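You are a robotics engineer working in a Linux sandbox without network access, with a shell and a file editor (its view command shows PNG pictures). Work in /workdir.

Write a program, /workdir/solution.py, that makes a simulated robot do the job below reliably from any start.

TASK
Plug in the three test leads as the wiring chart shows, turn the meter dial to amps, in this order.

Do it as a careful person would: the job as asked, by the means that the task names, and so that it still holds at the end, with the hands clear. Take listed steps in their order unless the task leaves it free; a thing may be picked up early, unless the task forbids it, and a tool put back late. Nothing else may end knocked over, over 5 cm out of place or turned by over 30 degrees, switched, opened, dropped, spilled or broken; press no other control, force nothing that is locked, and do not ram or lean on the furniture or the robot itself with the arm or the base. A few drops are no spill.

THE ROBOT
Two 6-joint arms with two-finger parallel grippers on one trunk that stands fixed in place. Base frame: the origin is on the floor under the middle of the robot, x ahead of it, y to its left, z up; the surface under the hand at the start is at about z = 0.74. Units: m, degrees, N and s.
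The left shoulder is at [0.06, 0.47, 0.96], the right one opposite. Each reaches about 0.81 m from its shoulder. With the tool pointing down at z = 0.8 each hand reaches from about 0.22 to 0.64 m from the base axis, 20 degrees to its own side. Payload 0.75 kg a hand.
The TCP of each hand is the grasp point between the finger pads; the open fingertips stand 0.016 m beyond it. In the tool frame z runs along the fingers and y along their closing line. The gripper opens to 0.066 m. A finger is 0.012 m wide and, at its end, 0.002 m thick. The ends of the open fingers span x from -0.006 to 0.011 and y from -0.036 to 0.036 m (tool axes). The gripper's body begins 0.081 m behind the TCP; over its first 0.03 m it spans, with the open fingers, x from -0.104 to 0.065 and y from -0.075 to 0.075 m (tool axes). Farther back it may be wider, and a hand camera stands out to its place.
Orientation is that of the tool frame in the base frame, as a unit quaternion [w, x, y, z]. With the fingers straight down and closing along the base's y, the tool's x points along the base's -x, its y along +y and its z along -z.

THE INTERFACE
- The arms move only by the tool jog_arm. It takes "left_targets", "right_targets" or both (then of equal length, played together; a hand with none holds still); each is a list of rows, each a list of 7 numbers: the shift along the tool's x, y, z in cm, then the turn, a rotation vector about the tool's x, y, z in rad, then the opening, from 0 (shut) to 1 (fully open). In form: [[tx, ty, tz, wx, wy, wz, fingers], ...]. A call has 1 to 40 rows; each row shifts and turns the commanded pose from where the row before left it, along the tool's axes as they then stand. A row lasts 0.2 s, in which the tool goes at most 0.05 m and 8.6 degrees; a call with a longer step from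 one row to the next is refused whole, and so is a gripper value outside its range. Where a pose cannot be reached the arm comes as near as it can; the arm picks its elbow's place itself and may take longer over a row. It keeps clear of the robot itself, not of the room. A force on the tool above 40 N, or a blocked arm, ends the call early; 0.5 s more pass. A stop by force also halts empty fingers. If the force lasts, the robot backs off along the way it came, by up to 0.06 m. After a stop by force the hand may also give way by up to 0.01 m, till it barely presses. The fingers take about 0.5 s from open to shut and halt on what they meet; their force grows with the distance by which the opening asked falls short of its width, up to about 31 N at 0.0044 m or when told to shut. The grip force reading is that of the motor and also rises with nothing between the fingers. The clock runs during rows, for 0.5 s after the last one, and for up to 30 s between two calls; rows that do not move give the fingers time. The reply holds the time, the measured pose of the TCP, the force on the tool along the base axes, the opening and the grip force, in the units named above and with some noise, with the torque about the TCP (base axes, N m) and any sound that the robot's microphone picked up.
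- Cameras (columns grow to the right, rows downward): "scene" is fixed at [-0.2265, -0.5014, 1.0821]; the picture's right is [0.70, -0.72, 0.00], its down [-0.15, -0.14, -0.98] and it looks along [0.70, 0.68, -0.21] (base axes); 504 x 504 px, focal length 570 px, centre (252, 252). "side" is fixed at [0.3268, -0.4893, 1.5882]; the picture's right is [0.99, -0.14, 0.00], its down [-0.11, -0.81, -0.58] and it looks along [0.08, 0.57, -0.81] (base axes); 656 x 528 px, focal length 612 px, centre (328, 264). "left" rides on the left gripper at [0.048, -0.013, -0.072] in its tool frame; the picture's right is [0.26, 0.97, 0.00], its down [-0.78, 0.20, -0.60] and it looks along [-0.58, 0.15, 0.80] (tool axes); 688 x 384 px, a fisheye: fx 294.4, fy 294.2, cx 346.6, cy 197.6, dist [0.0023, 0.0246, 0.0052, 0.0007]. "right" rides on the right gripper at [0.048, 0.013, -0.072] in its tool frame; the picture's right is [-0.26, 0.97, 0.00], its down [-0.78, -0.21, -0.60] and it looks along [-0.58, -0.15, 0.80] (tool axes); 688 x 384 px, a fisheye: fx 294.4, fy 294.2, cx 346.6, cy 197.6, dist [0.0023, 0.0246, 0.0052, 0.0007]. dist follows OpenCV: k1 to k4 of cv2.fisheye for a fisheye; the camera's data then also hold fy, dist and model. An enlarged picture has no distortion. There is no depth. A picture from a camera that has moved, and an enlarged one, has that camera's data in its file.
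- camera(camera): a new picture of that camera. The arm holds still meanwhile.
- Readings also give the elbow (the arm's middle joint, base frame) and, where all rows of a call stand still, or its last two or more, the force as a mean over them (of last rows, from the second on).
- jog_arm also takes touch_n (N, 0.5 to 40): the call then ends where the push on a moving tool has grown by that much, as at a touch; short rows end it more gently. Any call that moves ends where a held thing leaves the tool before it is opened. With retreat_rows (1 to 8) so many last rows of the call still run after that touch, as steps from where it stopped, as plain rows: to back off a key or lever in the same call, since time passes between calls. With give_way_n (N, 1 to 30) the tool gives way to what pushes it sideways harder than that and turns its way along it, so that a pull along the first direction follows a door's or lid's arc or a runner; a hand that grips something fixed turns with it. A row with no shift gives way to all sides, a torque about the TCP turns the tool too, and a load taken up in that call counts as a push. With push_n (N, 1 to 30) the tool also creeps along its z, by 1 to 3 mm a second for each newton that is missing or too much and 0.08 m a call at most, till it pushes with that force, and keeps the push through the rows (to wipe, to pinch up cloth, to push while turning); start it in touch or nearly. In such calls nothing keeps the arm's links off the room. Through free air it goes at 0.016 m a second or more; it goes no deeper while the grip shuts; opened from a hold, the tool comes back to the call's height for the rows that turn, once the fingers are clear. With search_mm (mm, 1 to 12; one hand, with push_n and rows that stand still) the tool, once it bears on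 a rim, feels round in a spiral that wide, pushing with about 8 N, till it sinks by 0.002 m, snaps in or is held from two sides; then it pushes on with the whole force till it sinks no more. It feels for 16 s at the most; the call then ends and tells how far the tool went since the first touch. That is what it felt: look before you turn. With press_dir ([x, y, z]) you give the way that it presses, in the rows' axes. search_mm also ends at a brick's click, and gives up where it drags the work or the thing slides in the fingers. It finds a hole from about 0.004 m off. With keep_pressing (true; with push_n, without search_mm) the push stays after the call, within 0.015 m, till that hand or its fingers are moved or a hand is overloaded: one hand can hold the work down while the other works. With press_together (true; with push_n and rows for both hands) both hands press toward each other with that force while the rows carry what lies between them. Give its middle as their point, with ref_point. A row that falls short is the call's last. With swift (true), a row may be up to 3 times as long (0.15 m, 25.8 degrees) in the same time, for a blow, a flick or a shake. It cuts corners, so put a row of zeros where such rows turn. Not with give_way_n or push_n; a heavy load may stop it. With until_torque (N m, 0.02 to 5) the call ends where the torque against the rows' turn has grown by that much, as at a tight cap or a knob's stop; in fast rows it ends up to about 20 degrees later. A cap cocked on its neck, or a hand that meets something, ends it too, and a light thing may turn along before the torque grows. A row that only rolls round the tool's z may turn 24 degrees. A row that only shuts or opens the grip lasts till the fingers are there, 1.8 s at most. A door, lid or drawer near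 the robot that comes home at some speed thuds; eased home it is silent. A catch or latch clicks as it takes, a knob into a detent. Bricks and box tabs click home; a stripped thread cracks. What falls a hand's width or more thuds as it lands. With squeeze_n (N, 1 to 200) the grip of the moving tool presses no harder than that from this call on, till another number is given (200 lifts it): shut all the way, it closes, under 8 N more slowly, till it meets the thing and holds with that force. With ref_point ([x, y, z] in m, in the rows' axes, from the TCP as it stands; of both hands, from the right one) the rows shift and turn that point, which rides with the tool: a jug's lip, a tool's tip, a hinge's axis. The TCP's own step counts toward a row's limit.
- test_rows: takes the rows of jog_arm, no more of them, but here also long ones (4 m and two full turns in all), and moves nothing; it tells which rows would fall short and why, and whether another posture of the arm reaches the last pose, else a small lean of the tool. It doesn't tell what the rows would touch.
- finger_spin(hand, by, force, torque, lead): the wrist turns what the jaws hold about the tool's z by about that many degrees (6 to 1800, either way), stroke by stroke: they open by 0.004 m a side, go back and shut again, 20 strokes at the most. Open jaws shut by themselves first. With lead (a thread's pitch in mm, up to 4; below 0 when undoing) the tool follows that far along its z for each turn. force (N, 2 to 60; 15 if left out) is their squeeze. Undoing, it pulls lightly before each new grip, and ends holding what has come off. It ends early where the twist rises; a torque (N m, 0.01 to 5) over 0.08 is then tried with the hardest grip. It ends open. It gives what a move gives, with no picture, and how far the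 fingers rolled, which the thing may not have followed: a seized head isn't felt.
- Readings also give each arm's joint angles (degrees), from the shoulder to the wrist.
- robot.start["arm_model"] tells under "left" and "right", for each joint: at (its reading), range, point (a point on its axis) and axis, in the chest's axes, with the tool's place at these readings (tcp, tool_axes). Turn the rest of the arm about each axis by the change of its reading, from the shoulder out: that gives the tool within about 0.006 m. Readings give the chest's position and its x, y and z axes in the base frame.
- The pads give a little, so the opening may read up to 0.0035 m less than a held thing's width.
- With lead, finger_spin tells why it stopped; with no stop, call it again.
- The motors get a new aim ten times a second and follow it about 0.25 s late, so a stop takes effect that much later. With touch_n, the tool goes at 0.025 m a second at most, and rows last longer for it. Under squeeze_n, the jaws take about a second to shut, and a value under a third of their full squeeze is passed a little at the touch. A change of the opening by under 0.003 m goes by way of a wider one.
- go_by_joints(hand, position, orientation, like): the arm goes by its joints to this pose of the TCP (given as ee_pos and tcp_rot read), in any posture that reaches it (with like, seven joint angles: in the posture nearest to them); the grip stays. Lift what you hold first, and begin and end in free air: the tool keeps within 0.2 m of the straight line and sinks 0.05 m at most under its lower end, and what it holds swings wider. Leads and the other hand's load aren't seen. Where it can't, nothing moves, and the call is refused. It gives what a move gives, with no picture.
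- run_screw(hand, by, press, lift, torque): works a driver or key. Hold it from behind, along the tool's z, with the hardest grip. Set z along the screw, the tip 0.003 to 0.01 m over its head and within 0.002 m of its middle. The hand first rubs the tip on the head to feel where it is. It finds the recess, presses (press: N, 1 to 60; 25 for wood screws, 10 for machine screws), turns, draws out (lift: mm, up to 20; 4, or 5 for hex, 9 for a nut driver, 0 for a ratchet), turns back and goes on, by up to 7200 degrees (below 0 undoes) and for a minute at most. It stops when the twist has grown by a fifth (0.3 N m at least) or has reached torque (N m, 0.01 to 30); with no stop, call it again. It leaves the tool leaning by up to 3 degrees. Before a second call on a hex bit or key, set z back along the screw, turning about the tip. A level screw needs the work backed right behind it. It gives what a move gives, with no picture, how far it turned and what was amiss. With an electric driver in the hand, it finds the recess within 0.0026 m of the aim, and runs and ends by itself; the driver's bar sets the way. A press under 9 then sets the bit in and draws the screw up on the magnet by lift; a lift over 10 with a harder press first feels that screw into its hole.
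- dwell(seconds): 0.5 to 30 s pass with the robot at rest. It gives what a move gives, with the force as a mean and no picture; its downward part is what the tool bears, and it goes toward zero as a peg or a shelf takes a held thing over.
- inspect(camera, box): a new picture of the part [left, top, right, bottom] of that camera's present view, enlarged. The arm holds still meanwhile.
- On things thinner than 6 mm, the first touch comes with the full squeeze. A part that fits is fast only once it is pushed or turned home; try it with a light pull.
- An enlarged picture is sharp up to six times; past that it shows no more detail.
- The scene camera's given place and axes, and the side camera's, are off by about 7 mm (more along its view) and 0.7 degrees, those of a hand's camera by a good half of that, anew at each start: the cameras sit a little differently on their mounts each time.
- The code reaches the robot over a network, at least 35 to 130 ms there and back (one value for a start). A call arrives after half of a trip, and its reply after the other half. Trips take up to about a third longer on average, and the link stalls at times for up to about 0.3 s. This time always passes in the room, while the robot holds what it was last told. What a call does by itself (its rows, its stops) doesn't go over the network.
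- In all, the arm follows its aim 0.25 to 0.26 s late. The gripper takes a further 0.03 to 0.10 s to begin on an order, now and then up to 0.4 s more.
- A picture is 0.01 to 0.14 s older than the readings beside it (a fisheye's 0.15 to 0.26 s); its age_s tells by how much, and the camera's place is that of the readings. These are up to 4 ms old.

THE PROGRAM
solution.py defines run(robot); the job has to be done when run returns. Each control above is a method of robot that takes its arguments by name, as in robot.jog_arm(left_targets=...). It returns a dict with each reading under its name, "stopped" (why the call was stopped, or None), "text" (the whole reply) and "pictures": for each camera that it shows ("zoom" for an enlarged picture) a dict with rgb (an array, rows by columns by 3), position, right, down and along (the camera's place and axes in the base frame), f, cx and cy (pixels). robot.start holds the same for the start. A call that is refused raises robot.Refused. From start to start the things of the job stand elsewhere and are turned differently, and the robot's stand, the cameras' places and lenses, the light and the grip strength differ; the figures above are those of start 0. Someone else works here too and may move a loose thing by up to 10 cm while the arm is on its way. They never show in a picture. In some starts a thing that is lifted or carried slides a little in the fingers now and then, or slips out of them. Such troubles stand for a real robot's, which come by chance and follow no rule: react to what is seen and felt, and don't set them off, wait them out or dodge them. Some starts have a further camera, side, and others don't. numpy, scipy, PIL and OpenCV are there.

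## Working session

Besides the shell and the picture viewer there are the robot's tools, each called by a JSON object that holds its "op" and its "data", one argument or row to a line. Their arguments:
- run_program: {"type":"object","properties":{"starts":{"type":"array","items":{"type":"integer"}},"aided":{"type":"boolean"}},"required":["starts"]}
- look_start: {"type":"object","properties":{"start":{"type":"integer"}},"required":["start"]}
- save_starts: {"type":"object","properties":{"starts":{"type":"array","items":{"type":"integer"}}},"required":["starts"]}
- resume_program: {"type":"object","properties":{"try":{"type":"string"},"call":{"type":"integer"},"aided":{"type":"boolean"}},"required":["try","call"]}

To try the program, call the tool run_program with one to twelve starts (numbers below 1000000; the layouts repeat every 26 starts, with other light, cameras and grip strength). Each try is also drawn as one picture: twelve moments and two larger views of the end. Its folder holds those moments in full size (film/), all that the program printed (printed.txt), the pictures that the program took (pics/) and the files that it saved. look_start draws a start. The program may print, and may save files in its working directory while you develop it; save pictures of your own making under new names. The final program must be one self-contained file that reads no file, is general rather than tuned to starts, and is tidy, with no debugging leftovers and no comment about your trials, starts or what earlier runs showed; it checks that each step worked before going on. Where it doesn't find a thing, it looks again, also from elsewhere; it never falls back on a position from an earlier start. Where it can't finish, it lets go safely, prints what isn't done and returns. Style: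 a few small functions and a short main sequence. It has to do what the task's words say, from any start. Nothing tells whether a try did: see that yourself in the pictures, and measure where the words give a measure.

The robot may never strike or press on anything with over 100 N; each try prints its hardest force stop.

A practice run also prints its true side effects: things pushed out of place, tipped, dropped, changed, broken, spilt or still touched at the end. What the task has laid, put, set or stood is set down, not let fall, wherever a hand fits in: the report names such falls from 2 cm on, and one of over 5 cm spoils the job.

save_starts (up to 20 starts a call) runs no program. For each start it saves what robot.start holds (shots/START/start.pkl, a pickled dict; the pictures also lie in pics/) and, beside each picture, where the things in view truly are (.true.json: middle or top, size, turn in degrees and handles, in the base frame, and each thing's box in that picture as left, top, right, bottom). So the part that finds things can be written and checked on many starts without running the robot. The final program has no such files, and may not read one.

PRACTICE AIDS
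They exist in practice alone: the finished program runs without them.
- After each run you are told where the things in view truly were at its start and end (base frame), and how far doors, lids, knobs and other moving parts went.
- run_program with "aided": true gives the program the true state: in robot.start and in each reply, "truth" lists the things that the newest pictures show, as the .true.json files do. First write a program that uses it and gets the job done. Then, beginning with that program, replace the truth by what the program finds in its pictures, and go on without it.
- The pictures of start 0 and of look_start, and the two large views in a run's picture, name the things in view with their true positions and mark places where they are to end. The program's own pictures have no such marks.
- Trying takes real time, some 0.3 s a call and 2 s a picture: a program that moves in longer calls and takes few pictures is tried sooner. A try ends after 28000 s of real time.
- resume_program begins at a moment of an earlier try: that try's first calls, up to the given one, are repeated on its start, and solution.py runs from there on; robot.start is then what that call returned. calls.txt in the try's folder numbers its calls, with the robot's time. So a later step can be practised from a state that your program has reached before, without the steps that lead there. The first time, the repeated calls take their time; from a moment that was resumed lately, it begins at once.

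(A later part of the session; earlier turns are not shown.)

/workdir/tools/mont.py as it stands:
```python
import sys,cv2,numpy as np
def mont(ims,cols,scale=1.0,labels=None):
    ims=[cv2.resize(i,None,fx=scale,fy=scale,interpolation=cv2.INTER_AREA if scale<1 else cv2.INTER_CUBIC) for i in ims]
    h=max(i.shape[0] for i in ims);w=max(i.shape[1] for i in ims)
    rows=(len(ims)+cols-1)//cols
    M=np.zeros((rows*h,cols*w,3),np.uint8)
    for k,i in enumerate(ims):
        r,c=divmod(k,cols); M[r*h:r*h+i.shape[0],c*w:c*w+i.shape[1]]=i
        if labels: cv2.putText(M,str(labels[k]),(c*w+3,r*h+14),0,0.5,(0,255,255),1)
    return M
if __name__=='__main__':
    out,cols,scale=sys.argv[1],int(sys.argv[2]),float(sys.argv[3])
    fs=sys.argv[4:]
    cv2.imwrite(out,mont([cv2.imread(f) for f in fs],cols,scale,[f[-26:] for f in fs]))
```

View /workdir/v/a.png

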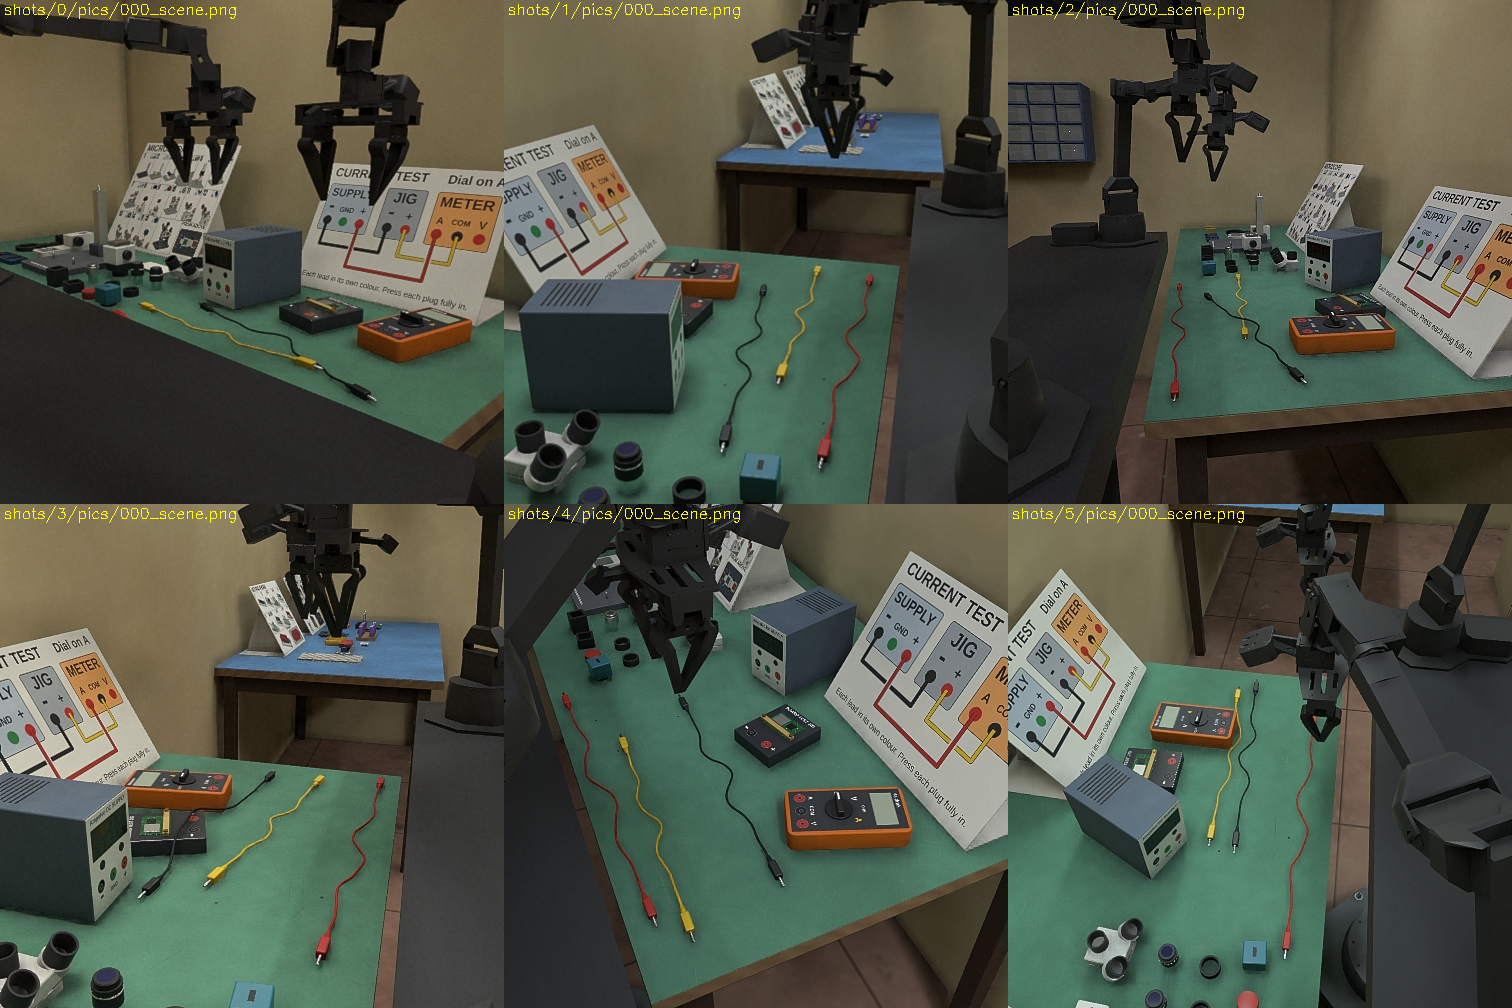

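View /workdir/v/b.png

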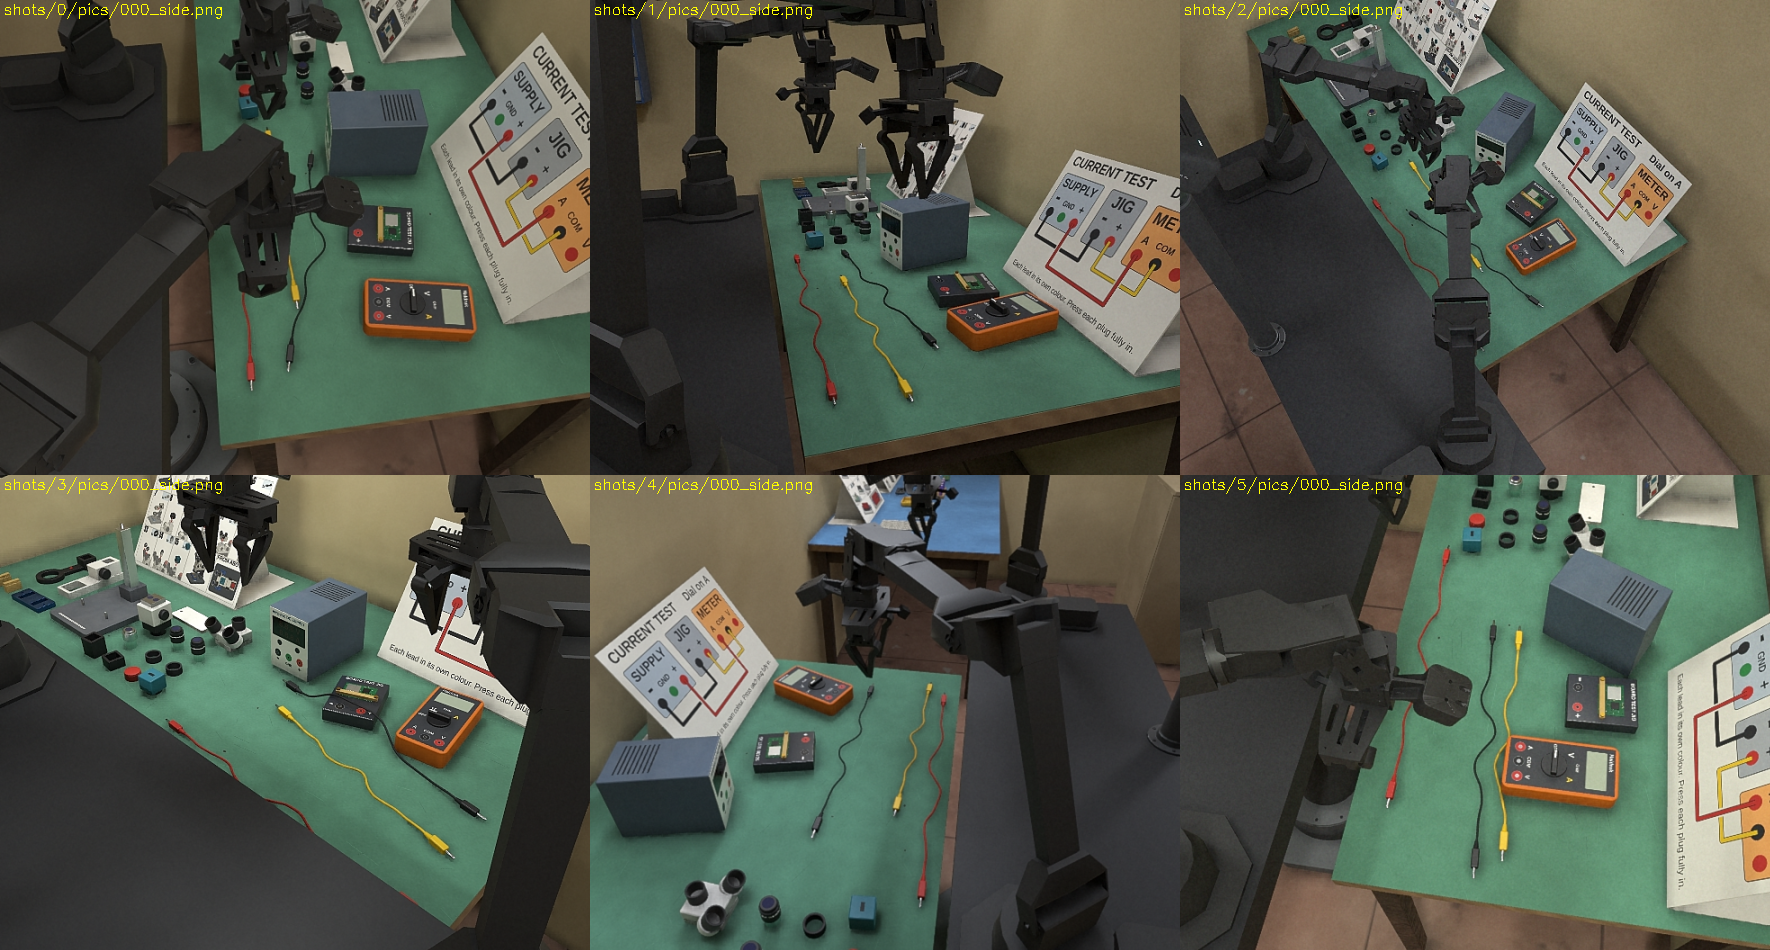

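```bash
cd /workdir; python3 tools/mont.py v/a.png 4 0.75 shots/{6,7,8,9,10,11,12,13,14,15,16,17}/pics/000_side.png;python3 tools/mont.py v/b.png 4 0.75 shots/{18,19,20,21,22,23,24,25,26,27,28,29}/pics/000_side.png; ls shots/*/pics/000_side.png | wc -l
cat > tools/summ2.py <<'E'
import json,glob,pickle,os,numpy as np
for s in range(0,26):
    T={}
    for ss in (s,s+26):
      for f in glob.glob(f'shots/{ss}/pics/*.true.json'):
        for t in json.load(open(f))['things']:
            T[(t['name'],tuple(np.round(t['centre'],2).tolist()))]=t
    print(s,' | '.join(f"{k[0][0]} {t['centre'][0]:.2f},{t['centre'][1]:.2f},{t['centre'][2]:.3f} {t['yaw']:.0f} t{t['tilt']}" for k,t in sorted(T.items()) if 'plug' in k[0]))
E
python3 tools/summ2.py
```

```text
40
0 b 0.37,-0.13,0.746 59 t90 | b 0.47,0.29,0.746 102 t90 | r 0.30,-0.16,0.746 -109 t90 | r 0.32,0.37,0.746 -87 t90 | y 0.39,-0.03,0.746 -103 t90 | y 0.39,0.37,0.746 -72 t90
1 b 0.36,0.32,0.746 -68 t90 | b 0.43,-0.11,0.746 -104 t90 | r 0.25,-0.20,0.746 -107 t90 | r 0.25,0.32,0.746 -85 t90 | y 0.33,0.17,0.746 -70 t90 | y 0.35,-0.23,0.746 -101 t90
2 b 0.29,0.18,0.746 -153 t90 | b 0.42,-0.23,0.746 24 t90 | r 0.22,0.28,0.746 -83 t90 | r 0.23,-0.25,0.746 -105 t90 | y 0.36,-0.05,0.746 -155 t90 | y 0.38,0.34,0.746 -75 t90
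3 b 0.44,-0.28,0.746 136 t90 | b 0.49,0.15,0.746 -30 t90 | r 0.23,-0.30,0.746 -109 t90 | r 0.26,0.22,0.746 -87 t90 | y 0.34,-0.28,0.746 -114 t90 | y 0.42,0.11,0.746 -84 t90
4 b 0.41,-0.20,0.746 -114 t90 | b 0.42,0.24,0.746 -78 t90 | r 0.22,0.34,0.746 -84 t90 | r 0.23,-0.19,0.746 -105 t90 | y 0.27,-0.23,0.746 -106 t90 | y 0.29,0.17,0.746 -75 t90
5 b 0.42,0.08,0.746 -73 t90 | b 0.45,-0.35,0.746 -108 t90 | r 0.30,-0.26,0.746 -106 t90 | r 0.30,0.26,0.746 -85 t90 | y 0.47,0.07,0.746 19 t90 | y 0.49,-0.32,0.746 150 t90
6 b 0.36,-0.20,0.746 -126 t90 | b 0.46,0.22,0.746 -90 t90 | r 0.24,0.25,0.746 -80 t90 | r 0.28,-0.28,0.746 -102 t90 | y 0.31,-0.34,0.746 -104 t90 | y 0.32,0.05,0.746 -73 t90
7 b 0.41,-0.12,0.746 178 t90 | b 0.46,0.30,0.746 -63 t90 | b 0.46,0.31,0.746 -63 t90 | r 0.30,0.36,0.746 -82 t90 | r 0.33,-0.16,0.746 -103 t90 | y 0.42,0.39,0.746 -61 t90 | y 0.47,0.00,0.746 -85 t90
8 b 0.41,-0.07,0.746 -122 t90 | b 0.41,-0.07,0.746 -122 t90 | b 0.49,0.35,0.746 -87 t90 | r 0.25,0.35,0.746 -83 t90 | r 0.26,-0.17,0.746 -104 t90 | y 0.33,-0.04,0.746 -119 t90 | y 0.44,0.34,0.746 -88 t90
9 b 0.37,-0.12,0.746 -116 t90 | b 0.41,0.31,0.746 -83 t90 | r 0.30,0.32,0.746 -140 t90 | r 0.37,-0.20,0.746 -35 t90 | y 0.32,-0.15,0.746 -136 t90 | y 0.37,0.24,0.746 -43 t90
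10 b 0.40,0.27,0.746 -74 t90 | b 0.42,-0.17,0.746 -109 t90 | r 0.27,0.23,0.746 -83 t90 | r 0.28,-0.29,0.746 -105 t90 | y 0.31,0.24,0.746 -69 t90 | y 0.34,-0.15,0.746 -99 t90
11 b 0.40,-0.24,0.746 -116 t90 | b 0.43,0.19,0.746 -81 t90 | r 0.24,0.25,0.746 -79 t90 | r 0.29,-0.27,0.746 -101 t90 | y 0.31,0.19,0.746 -70 t90 | y 0.33,-0.20,0.746 -100 t90
12 b 0.42,-0.24,0.746 -113 t90 | b 0.42,0.20,0.746 -77 t90 | r 0.24,0.27,0.746 -80 t90 | r 0.29,-0.26,0.746 -101 t90 | y 0.32,-0.04,0.746 -119 t90 | y 0.43,0.33,0.746 -89 t90
13 b 0.46,0.04,0.746 65 t90 | b 0.51,-0.39,0.746 -175 t90 | r 0.28,-0.37,0.746 -113 t90 | r 0.34,0.15,0.746 -91 t90 | y 0.34,-0.27,0.746 -109 t90 | y 0.38,0.13,0.746 -78 t90
14 b 0.42,-0.01,0.746 -125 t90 | b 0.51,0.41,0.746 -89 t90 | r 0.26,0.37,0.746 -56 t90 | r 0.32,-0.15,0.746 -110 t90 | y 0.27,-0.14,0.746 -104 t90 | y 0.31,0.24,0.746 -62 t90
15 b 0.36,-0.20,0.746 -122 t90 | b 0.44,0.23,0.746 -87 t90 | r 0.27,0.21,0.746 -82 t90 | r 0.29,-0.31,0.746 -104 t90 | y 0.31,-0.17,0.746 -108 t90 | y 0.35,0.22,0.746 -78 t90
16 b 0.42,-0.27,0.746 -120 t90 | b 0.48,0.16,0.746 -84 t90 | r 0.29,0.30,0.746 -81 t90 | r 0.32,-0.23,0.746 -103 t90 | y 0.41,0.23,0.746 -70 t90 | y 0.42,-0.16,0.746 -101 t90
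17 b 0.47,-0.33,0.746 -113 t90 | b 0.48,0.10,0.746 -78 t90 | r 0.33,-0.36,0.746 -107 t90 | r 0.34,0.16,0.746 -86 t90 | y 0.35,-0.27,0.746 -112 t90 | y 0.41,0.12,0.746 -81 t90
18 b 0.36,-0.17,0.746 -127 t90 | b 0.48,0.24,0.746 -89 t90 | r 0.25,0.33,0.746 -83 t90 | r 0.27,-0.19,0.746 -105 t90 | y 0.35,0.25,0.746 -133 t90 | y 0.44,-0.13,0.746 -9 t90
19 b 0.38,-0.26,0.746 145 t90 | b 0.44,0.17,0.746 41 t90 | r 0.26,-0.19,0.746 -112 t90 | r 0.32,0.33,0.746 -91 t90 | y 0.29,-0.14,0.746 -111 t90 | y 0.35,0.25,0.746 -81 t90
20 b 0.38,-0.22,0.746 -122 t90 | b 0.46,0.21,0.746 -86 t90 | r 0.25,-0.30,0.746 -113 t90 | r 0.31,0.22,0.746 -92 t90 | y 0.32,0.03,0.746 -71 t90 | y 0.33,-0.36,0.746 -102 t90
21 b 0.38,-0.30,0.746 -115 t90 | b 0.40,0.14,0.746 -79 t90 | r 0.22,0.23,0.746 -82 t90 | r 0.24,-0.29,0.746 -103 t90 | y 0.35,-0.29,0.746 -105 t90 | y 0.36,0.10,0.746 -75 t90
22 b 0.40,-0.27,0.746 -113 t90 | b 0.41,0.16,0.746 -78 t90 | r 0.25,0.19,0.746 -83 t90 | r 0.27,-0.33,0.746 -104 t90 | y 0.29,0.09,0.746 -66 t90 | y 0.34,-0.31,0.746 -96 t90
23 b 0.37,-0.27,0.746 -122 t90 | b 0.44,0.16,0.746 -86 t90 | r 0.23,0.24,0.746 -81 t90 | r 0.26,-0.28,0.746 -102 t90 | y 0.34,0.21,0.746 -71 t90 | y 0.35,-0.18,0.746 -102 t90
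24 b 0.43,-0.22,0.746 -111 t90 | b 0.44,0.22,0.746 -76 t90 | r 0.30,-0.27,0.746 -111 t90 | r 0.35,0.25,0.746 -89 t90 | y 0.40,0.13,0.746 -164 t90 | y 0.49,-0.25,0.746 -29 t90
25 b 0.45,-0.24,0.746 -120 t90 | b 0.51,0.19,0.746 -85 t90 | r 0.33,-0.27,0.746 126 t90 | r 0.45,0.24,0.746 155 t90 | y 0.35,-0.19,0.746 -110 t90 | y 0.40,0.20,0.746 -79 t90
```

View /workdir/v/a.png

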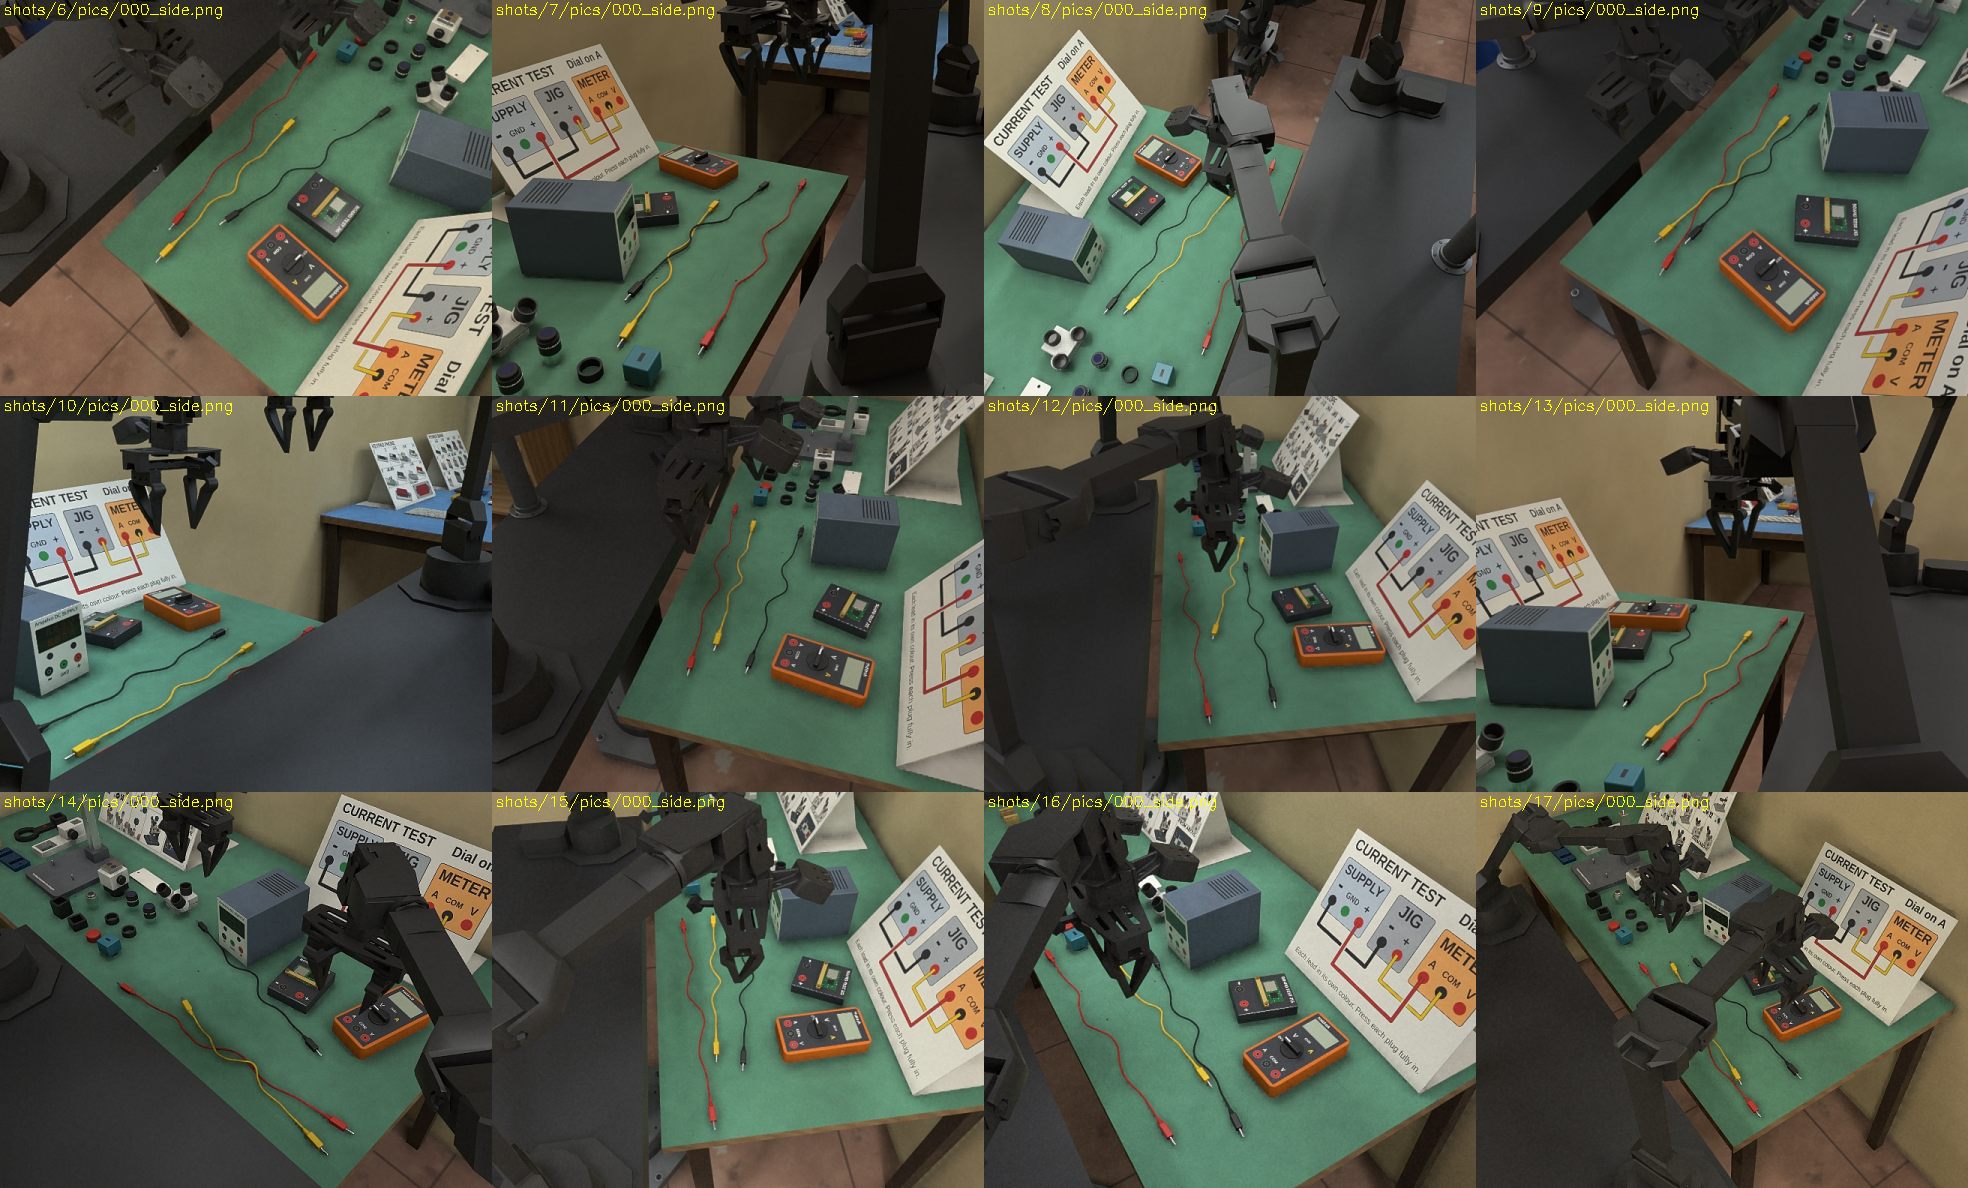

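View /workdir/v/b.png

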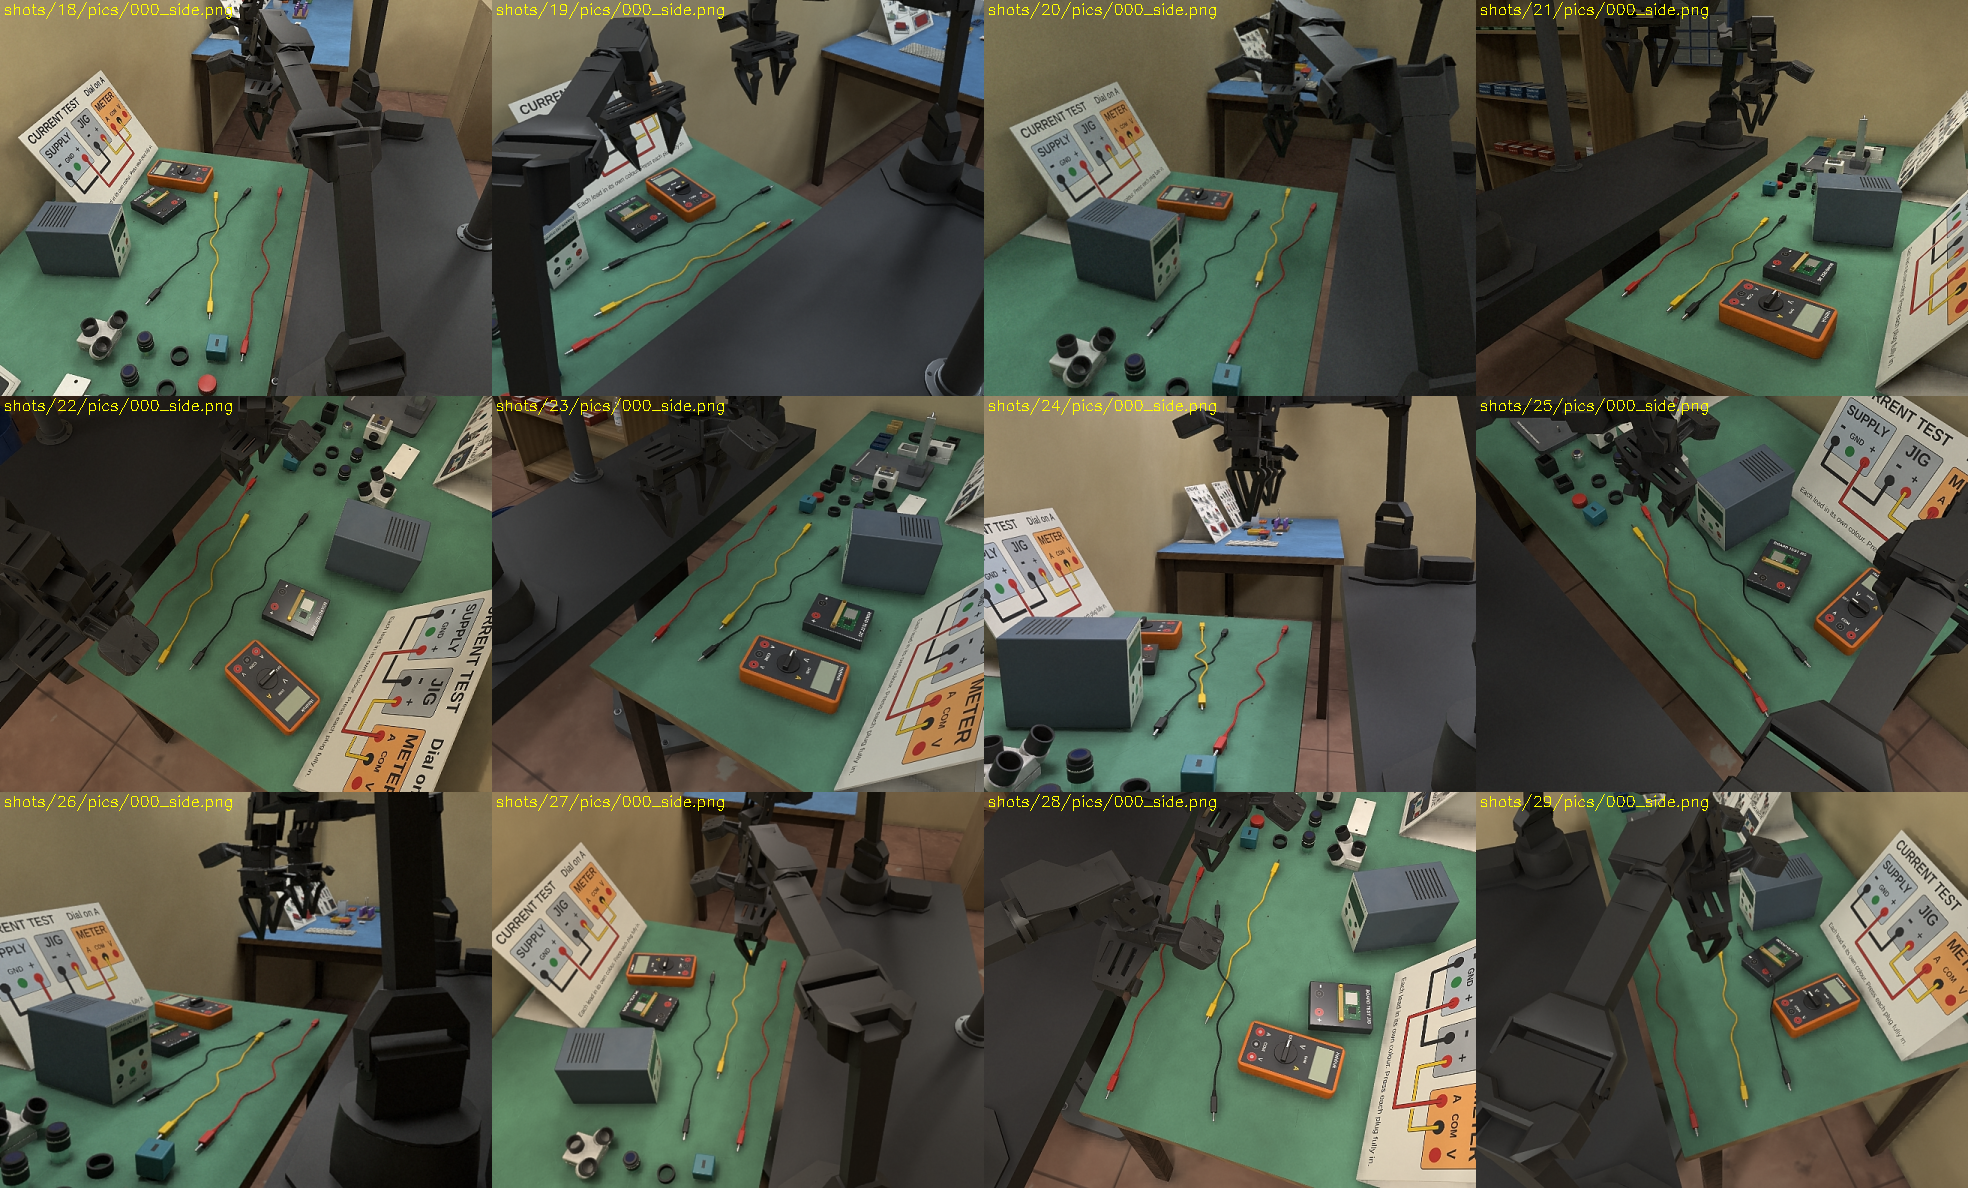

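```bash
cd /workdir; mkdir -p dev; cat > dev/base0.py <<'E'
import numpy as np, cv2, pickle, time, json
from scipy.spatial.transform import Rotation as Rot
np.set_printoptions(precision=4, suppress=True, linewidth=160)
def rv(v): return Rot.from_rotvec(v).as_matrix()
def lg(R): return Rot.from_matrix(R).as_rotvec()
def quat(q): return Rot.from_quat([q[1],q[2],q[3],q[0]]).as_matrix()
def Rz(d): return rv([0,0,np.radians(d)])
def Ry(d): return rv([0,np.radians(d),0])
def Rx(d): return rv([np.radians(d),0,0])
DOWN=np.diag([-1.,1,-1])
LOG=[]
class Arm:
    def __init__(s,robot,side):
        s.robot=robot;s.side=side;s.read(robot.start);s.cp=s.p.copy();s.cR=s.R.copy();s.g=1.0
    def read(s,r):
        s.r=r;s.p=np.array(r[s.side+'_ee_pos']);s.R=quat(r[s.side+'_tcp_rot']);s.q=np.array(r[s.side+'_joint angles']);s.F=np.array(r[s.side+'_wrist_force']);s.w=r[s.side+'_width']
    def rows(s,p,R,v=0.03,w=7,n=None):
        d=p-s.cp;a=lg(s.cR.T@R)
        n=n or max(1,int(np.ceil(max(np.linalg.norm(d)/v,np.degrees(np.linalg.norm(a))/w))))
        rows=[];cR=s.cR
        for i in range(n):
            rows.append([*(cR.T@d/n*100),*(a/n),s.g]);cR=cR@rv(a/n)
        return [[float(x) for x in r] for r in rows]
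    def jog(s,rows,tag='',**k):
        t=time.time()
        r=s.robot.jog_arm(**{s.side+'_targets':rows},**k);s.read(r)
        print(f"{tag} {s.side} t={r['time']} rt={time.time()-t:.1f} p={s.p} e={(s.p-s.cp)*1000} eR={np.degrees(lg(s.R@s.cR.T)).round(1)} q={s.q} F={s.F} w={s.w} stop={r['stopped']} pics={list(r.get('pictures',{}))}")
        return r
    def go(s,p,R=None,hold=0,v=0.03,w=7,**k):
        R=s.cR if R is None else R;p=np.array(p,float)
        rows=s.rows(p,R,v,w)+[[0,0,0,0,0,0,s.g]]*hold
        s.cp=p;s.cR=R
        for i in range(0,len(rows),40):
            r=s.jog(rows[i:i+40],**k)
            if r['stopped']:break
        return r
    def grip(s,g,**k):
        s.g=g;return s.jog([[0,0,0,0,0,0,g]],'grip',**k)
def snap(robot,cam,box=None,tag=''):
    t=time.time()
    r=robot.camera(camera=cam) if box is None else robot.inspect(camera=cam,box=[int(b) for b in box])
    pic=r['pictures'][cam if box is None else 'zoom']
    LOG.append((tag,cam,box,r));print('pic',len(LOG)-1,tag,cam,box,pic['rgb'].shape,f'rt={time.time()-t:.1f}',r.get('time'),pic['f'])
    return pic
def dump(): pickle.dump(LOG,open('log.pkl','wb'))
def project(pic,P):
    P=np.atleast_2d(P);A=np.array([pic['right'],pic['down'],pic['along']]);c=(P-pic['position'])@A.T
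    if pic.get('model')=='fisheye':
        r=np.hypot(c[:,0],c[:,1]);th=np.arctan2(r,c[:,2]);k=pic['dist'];td=th*(1+k[0]*th**2+k[1]*th**4+k[2]*th**6+k[3]*th**8)
        u=c[:,:2]*(td/np.maximum(r,1e-9))[:,None]
    else: u=c[:,:2]/c[:,2:]
    return u*[pic['f'],pic.get('fy',pic['f'])]+[pic['cx'],pic['cy']]
def box_at(pic,P,w,h=None):
    h=h or w;u=project(pic,P)[0];H,W=pic['rgb'].shape[:2]
    l=np.clip(u[0]-w/2,0,W-w);t=np.clip(u[1]-h/2,0,H-h);return [l,t,l+w,t+h]
def things(r,name): return [t for t in r['truth'] if t['name']==name]
E
cat dev/base0.py - > solution.py <<'E'
def run(robot):
    st=robot.start
    print(type(st['truth']),st['truth'])
    L=Arm(robot,'left');R=Arm(robot,'right')
    m=np.array([0.591,-0.089,0.776]);j=np.array([0.567,0.085,0.772]);s=np.array([0.50,0.287,0.80])
    R.go([0.45,-0.12,0.90],DOWN)
    print(R.r['text'])
    R.go(R.cp,hold=3)
    R.go(R.cp+[0.002,0,0]);R.go(R.cp+[0.002,0,0]);R.go(R.cp+[0.002,0,0]);R.go(R.cp-[0.002,0,0]);R.go(R.cp-[0.002,0,0]);R.go(R.cp-[0.002,0,0])
    p=snap(robot,'right');print(LOG[-1][3]['text'])
    R.go([0.60,-0.11,0.87],Ry(15)@DOWN,hold=2)
    p=snap(robot,'right');z=snap(robot,'right',box_at(p,m,320));print(LOG[-1][3]['text']);print({k:v for k,v in z.items() if k!='rgb'})
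    z=snap(robot,'right',box_at(p,m,200,100))
    z=snap(robot,'right',[0,0,688,384])
    R.go([0.58,0.06,0.87],Ry(10)@DOWN,hold=2)
    p=snap(robot,'right');z=snap(robot,'right',box_at(p,j,240))
    R.go([0.32,-0.17,0.82],DOWN,hold=2)
    p=snap(robot,'right');z=snap(robot,'right',box_at(p,[0.301,-0.157,0.746],140))
    L.go([0.40,0.29,0.84],Ry(-30)@DOWN,hold=2)
    p=snap(robot,'left');z=snap(robot,'left',box_at(p,s,280))
    p=snap(robot,'scene');z=snap(robot,'scene',box_at(p,L.p+[-0.03,0,0.06],160))
    p=snap(robot,'side');z=snap(robot,'side',box_at(p,L.p+[-0.03,0,0.06],200))
    z=snap(robot,'side',[470,30,656,370])
    dump()
E
```

```text
(no output)
```

{"op": "run_program", "data": {
  "starts": [0],
  "aided": true
}}

```text
start 0: the program ran to its end; ended at 18 s after 28 calls; force stops 0; side effects: none; picture: runs/003_start0/film.png
truly, at the start (base frame, m): red test lead middle [0.312, 0.105, 0.743]; red banana plug middle [0.323, 0.367, 0.746], turned -87.0 degrees; red banana plug middle [0.301, -0.157, 0.746], turned -109.0 degrees; yellow test lead middle [0.389, 0.172, 0.743]; yellow banana plug middle [0.388, 0.369, 0.746], turned -72.0 degrees; yellow banana plug middle [0.391, -0.025, 0.746], turned -103.0 degrees; black test lead middle [0.432, 0.073, 0.743]; black banana plug middle [0.468, 0.288, 0.746], turned 102.0 degrees; black banana plug middle [0.367, -0.134, 0.746], turned 59.0 degrees; meter dial middle [0.58, -0.086, 0.782], turned to 0.0 degrees (shut 0.0, open 135.0); bench supply middle [0.59, 0.278, 0.81], turned -96.0 degrees; test jig middle [0.567, 0.085, 0.759], turned -103.0 degrees; teal microscope camera middle [0.353, 0.448, 0.759], turned -84.0 degrees; orange multimeter middle [0.591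, -0.089, 0.758], turned -102.0 degrees; rubber eye cup middle [0.422, 0.472, 0.747], turned -90.0 degrees; eyepiece middle [0.488, 0.472, 0.764], turned -90.0 degrees
truly, at the end (base frame, m): red test lead middle [0.312, 0.105, 0.743]; red banana plug middle [0.323, 0.367, 0.746], turned -87.0 degrees; red banana plug middle [0.301, -0.157, 0.746], turned -109.0 degrees; yellow test lead middle [0.389, 0.172, 0.743]; yellow banana plug middle [0.388, 0.369, 0.746], turned -72.0 degrees; yellow banana plug middle [0.391, -0.025, 0.746], turned -103.0 degrees; black test lead middle [0.432, 0.073, 0.743]; black banana plug middle [0.468, 0.288, 0.746], turned 102.0 degrees; black banana plug middle [0.367, -0.134, 0.746], turned 59.0 degrees; meter dial middle [0.58, -0.086, 0.782], turned to 0.0 degrees (shut 0.0, open 135.0); teal microscope camera middle [0.353, 0.448, 0.759], turned -84.0 degrees; bench supply middle [0.59, 0.278, 0.81], turned -96.0 degrees; rubber eye cup middle [0.422, 0.472, 0.747], turned -90.0 degrees; eyepiece middle [0.488, 0.472, 0.764], turned -90.0 degrees; red column knob middle [0.353, 0.517, 0.748], turned -90.0 degrees; test jig middle [0.567, 0.085, 0.759], turned -103.0 degrees
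truly, parts that move: meter dial turns from 0 (shut) to 135 (open) degrees: 0 at the start, 0 to 0 on the way, 0 at the end
.8  37.7] F=[-11.8  -7.3   0.7] w=0.0659 stop=None pics=[]
pic 1  right None (384, 688, 3) rt=0.8 None 294.4
pic 2  right [np.float64(250.84310709214776), np.float64(40.75963328820893), np.float64(570.8431070921478), np.float64(360.75963328820893)] (688, 688, 3) rt=0.9 None 456.0
1.55 times; it has an f, cx and cy of its own
{'position': array([ 0.4705, -0.101 ,  0.9669]), 'right': array([ 0.2536,  0.9668, -0.0305]), 'down': array([ 0.837 , -0.2035,  0.5079]), 'along': array([ 0.4849, -0.1544, -0.8608]), 'f': 456.0, 'cx': 189.6, 'cy': 337.4, 'age_s': 0.167}
pic 3  right [np.float64(310.84310709214776), np.float64(150.75963328820893), np.float64(510.84310709214776), np.float64(250.75963328820893)] (688, 688, 3) rt=0.7 None 916.1
pic 4  right [0, 0, 688, 384] (688, 688, 3) rt=0.8 None 160.4
 right t=10.6 rt=0.4 p=[ 0.512  -0.1117  0.8916] e=[ -68.  -171.7   21.6] eR=[ 0.4 -4.3  0.2] q=[ 37.1  65.8   0.   12.3   4.  106.1  37.9] F=[ 0.7 -0.7  2.3] w=0.0659 stop=None pics=[]
pic 5  right None (384, 688, 3) rt=0.7 None 294.4
pic 6  right [np.float64(448.0), np.float64(7.479848740236136), np.float64(688.0), np.float64(247.47984874023615)] (688, 688, 3) rt=0.7 None 282.4
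 right t=14.4 rt=1.4 p=[ 0.2551 -0.3394  0.8165] e=[ -64.9 -169.4   -3.5] eR=[ 0.2 -3.7  0.1] q=[ 35.4  -1.5   0.  146.4  -3.5  32.1  38.1] F=[ 8.6  6.9 -5. ] w=0.0659 stop=None pics=[]
pic 7  right None (384, 688, 3) rt=1.0 None 294.4
pic 8  right [np.float64(547.1899233683203), np.float64(52.344002599077584), np.float64(687.1899233683203), np.float64(192.34400259907758)] (688, 688, 3) rt=0.8 None 324.2
 left t=17.0 rt=1.0 p=[0.403  0.2866 0.8475] e=[ 3.  -3.4  7.5] eR=[-0.7 -0.9  0. ] q=[ 37.    9.1   0.  130.4 -51.3  22.7  82.1] F=[ 1.3 -2.8  4.2] w=0.0659 stop=None pics=[]
pic 9  left None (384, 688, 3) rt=1.1 None 294.4
pic 10  left [np.float64(185.98709615422348), np.float64(39.68874549675462), np.float64(465.9870961542235), np.float64(319.6887454967546)] (688, 688, 3) rt=0.8 None 595.5
pic 11  scene None (504, 504, 3) rt=0.4 None 569.7
pic 12  scene [np.float64(87.9590727474972), np.float64(154.69140224099004), np.float64(247.9590727474972), np.float64(314.69140224099004)] (504, 504, 3) rt=0.4 None 1794.4
pic 13  side None (528, 656, 3) rt=0.5 None 611.5
pic 14  side [np.float64(189.93160534081028), np.float64(19.793843604553985), np.float64(389.9316053408103), np.float64(219.79384360455398)] (528, 656, 3) rt=0.5 None 1614.5
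pic 15  side [470, 30, 656, 370] (528, 656, 3) rt=0.5 None 949.7
```

```bash
cd /workdir; ls -R runs/003_start0 | head -70 | tr '\n' ' '; cut -c1-400 runs/003_start0/printed.txt | head -50; cat runs/003_start0/calls.txt | cut -c1-200 | head -20
```

```text
runs/003_start0: calls.txt film film.png log.pkl pics printed.txt solution.py  runs/003_start0/film: 00_0s.png 01_0s.png 02_6s.png 03_6s.png 04_11s.png 05_11s.png 06_17s.png 07_17s.png 08_17s.png 09_17s.png 10_18s.png 11_18s.png  runs/003_start0/pics: 000_left.json 000_left.png 000_right.json 000_right.png 000_scene.json 000_scene.png 000_side.json 000_side.png 010_right.json 010_right.png 012_right.json 012_right.png 013_zoom.json 013_zoom.png 014_zoom.json 014_zoom.png 015_zoom.json 015_zoom.png 017_right.json 017_right.png 018_zoom.json 018_zoom.png 021_right.json 021_right.png 022_zoom.json 022_zoom.png 025_left.json 025_left.png 026_zoom.json 026_zoom.png 027_scene.json 027_scene.png 028_zoom.json 028_zoom.png 029_side.json 029_side.png 030_zoom.json 030_zoom.png 031_zoom.json 031_zoom.png <class 'list'> [{'name': 'red test lead', 'centre': [0.312, 0.105, 0.743], 'corners': [[0.302, -0.13, 0.746], [0.322, 0.34, 0.746], [0.322, 0.34, 0.746], [0.302, -0.13, 0.746]], 'top_z': 0.746}, {'name': 'red banana plug', 'centre': [0.323, 0.367, 0.746], 'size': [0.012, 0.012, 0.058], 'yaw': -87.0, 'tilt': 90, 'foot_top_z': [0.74, 0.752]}, {'name': 'red banana plug', 'centre': [0.301, -0.157, 0.7
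 right t=1.8 rt=0.7 p=[ 0.4468 -0.1203  0.9036] e=[-3.2 -0.3  3.6] eR=[0.  0.3 0.1] q=[42.  37.1  0.  64.4  0.3 78.8 41.8] F=[-13.  -11.4  -1.6] w=0.0659 stop=None pics=[]
time: 1.8
left_ee_pos: [0.3743, 0.1876, 1.0123]
left_tcp_rot: [-0.004, 0.0, 1.0, 0.005]
left_wrist_force: [-3.9, 3.4, -3.2]
left_wrist_torque: [-0.2, -0.22, -0.01]
left_width: 0.0659
left_grip_force: 0.0
left_joint angles: [42.0, 13.1, 0.0, 82.0, 0.0, 85.7, 41.9]
left_elbow: [0.1541, 0.386, 1.2389]
right_ee_pos: [0.4468, -0.1203, 0.9036]
right_tcp_rot: [-0.003, -0.001, 1.0, 0.0]
right_wrist_force: [-13.0, -11.4, -1.6]
right_wrist_torque: [-0.16, 0.23, 0.02]
right_width: 0.0659
right_grip_force: 0.2
right_joint angles: [42.0, 37.1, 0.0, 64.4, 0.3, 78.8, 41.8]
right_elbow: [0.2299, -0.3171, 1.1629]
right joints allow a turn about the tool's z of: [130.0, -210.0]
chest position: [-0.0, -0.0, 0.96]
chest axes: [[1.0, 0.0, 0.0], [0.0, 1.0, 0.0], [0.0, 0.0, 1.0]]
 right t=3.3 rt=0.5 p=[ 0.4477 -0.1195  0.9035] e=[-2.3  0.5  3.5] eR=[0.1 0.3 0.1] q=[42.  37.2  0.  64.2  0.3 78.6 41.8] F=[-12.6 -10.7  -1.3] w=0.0659 stop=None pics=[]
 right t=4.1 rt=0.4 p=[ 0.4501 -0.1192  0.9031] e=[-1.9  0.8  3.1] eR=[0.3 0.1 0. ] q=[41.9 37.5  0.  63.7  0.3 78.6 41.8] F=[-15.4 -12.6  -1.7] w=0.0659 stop=None pics=[]
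 right t=4.9 rt=0.3 p=[ 0.4515 -0.1188  0.9031] e=[-2.5  1.2  3.1] eR=[ 0.3  0.  -0.1] q=[41.8 37.8  0.  63.3  0.3 78.7 41.8] F=[-15.1 -12.7  -3. ] w=0.0659 stop=None pics=[]
 right t=5.7 rt=0.3 p=[ 0.4543 -0.1192  0.9033] e=[-1.7  0.8  3.3] eR=[ 0.3  0.  -0.1] q=[41.6 38.2  0.  62.6  0.3 79.  41.6] F=[-15.5 -12.7  -2.9] w=0.0659 stop=None pics=[]
 right t=6.5 rt=0.5 p=[ 0.4544 -0.1192  0.9034] e=[0.4 0.8 3.4] eR=[ 0.3  0.  -0.1] q=[41.6 38.2  0.  62.6  0.3 79.  41.6] F=[-2.7 -1.2  1.6] w=0.0659 stop=None pics=[]
 right t=7.2 rt=0.3 p=[ 0.4535 -0.1197  0.9008] e=[1.5 0.3 0.8] eR=[ 0.2  0.1 -0.1] q=[41.6 38.2  0.  63.   0.3 78.8 41.6] F=[8.5 5.6 3.3] w=0.0659 stop=None pics=[]
 right t=8.0 rt=0.3 p=[ 0.4519 -0.1201  0.8991] e=[ 1.9 -0.1 -0.9] eR=[ 0.   0.3 -0.1] q=[41.7 38.2  0.  63.3  0.3 78.7 41.6] F=[9.1 7.3 2.2] w=0.0659 stop=None pics=[]
pic 0  right None (384, 688, 3) rt=0.8 None 294.4
taken
 right t=9.4 rt=0.5 p=[ 0.5103 -0.1152  0.888 ] e=[-89.7  -5.2  18. ] eR=[-0.2 -8.5  0. ] q=[ 36.9  64.1   0.   16.4   3.9 104.8  37.7] F=[-11.8  -7.3   0.7] w=0.0659 stop=None pics=[]
pic 1  right None (384, 688, 3) rt=0.8 None 294.4
pic 2  right [np.float64(250.84310709214776), np.float64(40.75963328820893), np.float64(570.8431070921478), np.float64(360.75963328820893)] (688, 688, 3) rt=0.9 None 456.0
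1.55 times; it has an f, cx and cy of its own
{'position': array([ 0.4705, -0.101 ,  0.9669]), 'right': array([ 0.2536,  0.9668, -0.0305]), 'down': array([ 0.837 , -0.2035,  0.5079]), 'along': array([ 0.4849, -0.1544, -0.8608]), 'f': 456.0, 'cx': 189.6, 'cy': 337.4, 'age_s': 0.167}
pic 3  right [np.float64(310.84310709214776), np.float64(150.75963328820893), np.float64(510.84310709214776), np.float64(250.75963328820893)] (688, 688, 3) rt=0.7 None 916.1
pic 4  right [0, 0, 688, 384] (688, 688, 3) rt=0.8 None 160.4
 right t=10.6 rt=0.4 p=[ 0.512  -0.1117  0.8916] e=[ -68.  -171.7   21.6] eR=[ 0.4 -4.3  0.2] q=[ 37.1  65.8   0.   12.3   4.  106.1  37.9] F=[ 0.7 -0.7  2.3] w=0.0659 stop=None pics=[]
pic 5  right None (384, 688, 3) rt=0.7 None 294.4
pic 6  right [np.float64(448.0), np.float64(7.479848740236136), np.float64(688.0), np.float64(247.47984874023615)] (688, 688, 3) rt=0.7 None 282.4
 right t=14.4 rt=1.4 p=[ 0.2551 -0.3394  0.8165] e=[ -64.9 -169.4   -3.5] eR=[ 0.2 -3.7  0.1] q=[ 35.4  -1.5   0.  146.4  -3.5  32.1  38.1] F=[ 8.6  6.9 -5. ] w=0.0659 stop=None pics=[]
pic 7  right None (384, 688, 3) rt=1.0 None 294.4
pic 8  right [np.float64(547.1899233683203), np.float64(52.344002599077584), np.float64(687.1899233683203), np.float64(192.34400259907758)] (688, 688, 3) rt=0.8 None 324.2
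 left t=17.0 rt=1.0 p=[0.403  0.2866 0.8475] e=[ 3.  -3.4  7.5] eR=[-0.7 -0.9  0. ] q=[ 37.    9.1   0.  130.4 -51.3  22.7  82.1] F=[ 1.3 -2.8  4.2] w=0.0659 stop=None pics=[]
pic 9  left None (384, 688, 3) rt=1.1 None 294.4
pic 10  left [np.float64(185.98709615422348), np.float64(39.68874549675462), np.float64(465.9870961542235), np.float64(319.6887454967546)] (688, 688, 3) rt=0.8 None 595.5
pic 11  scene None (504, 504, 3) rt=0.4 None 569.7
pic 12  scene [np.float64(87.9590727474972), np.float64(154.69140224099004), np.float64(247.9590727474972), np.float64(314.69140224099004)] (504, 504, 3) rt=0.4 None 1794.4
pic 13  side None (528, 656, 3) rt=0.5 None 611.5
1 1.8 s jog_arm
2 3.3 s jog_arm
3 4.1 s jog_arm
4 4.9 s jog_arm
5 5.7 s jog_arm
6 6.5 s jog_arm
7 7.2 s jog_arm
8 8.0 s jog_arm
9 8.1 s camera
10 9.4 s jog_arm
11 9.5 s camera
12 9.6 s inspect
13 9.7 s inspect
14 9.8 s inspect
15 10.6 s jog_arm
16 10.7 s camera
17 10.8 s inspect
18 14.4 s jog_arm
19 14.5 s camera
20 14.6 s inspect
```

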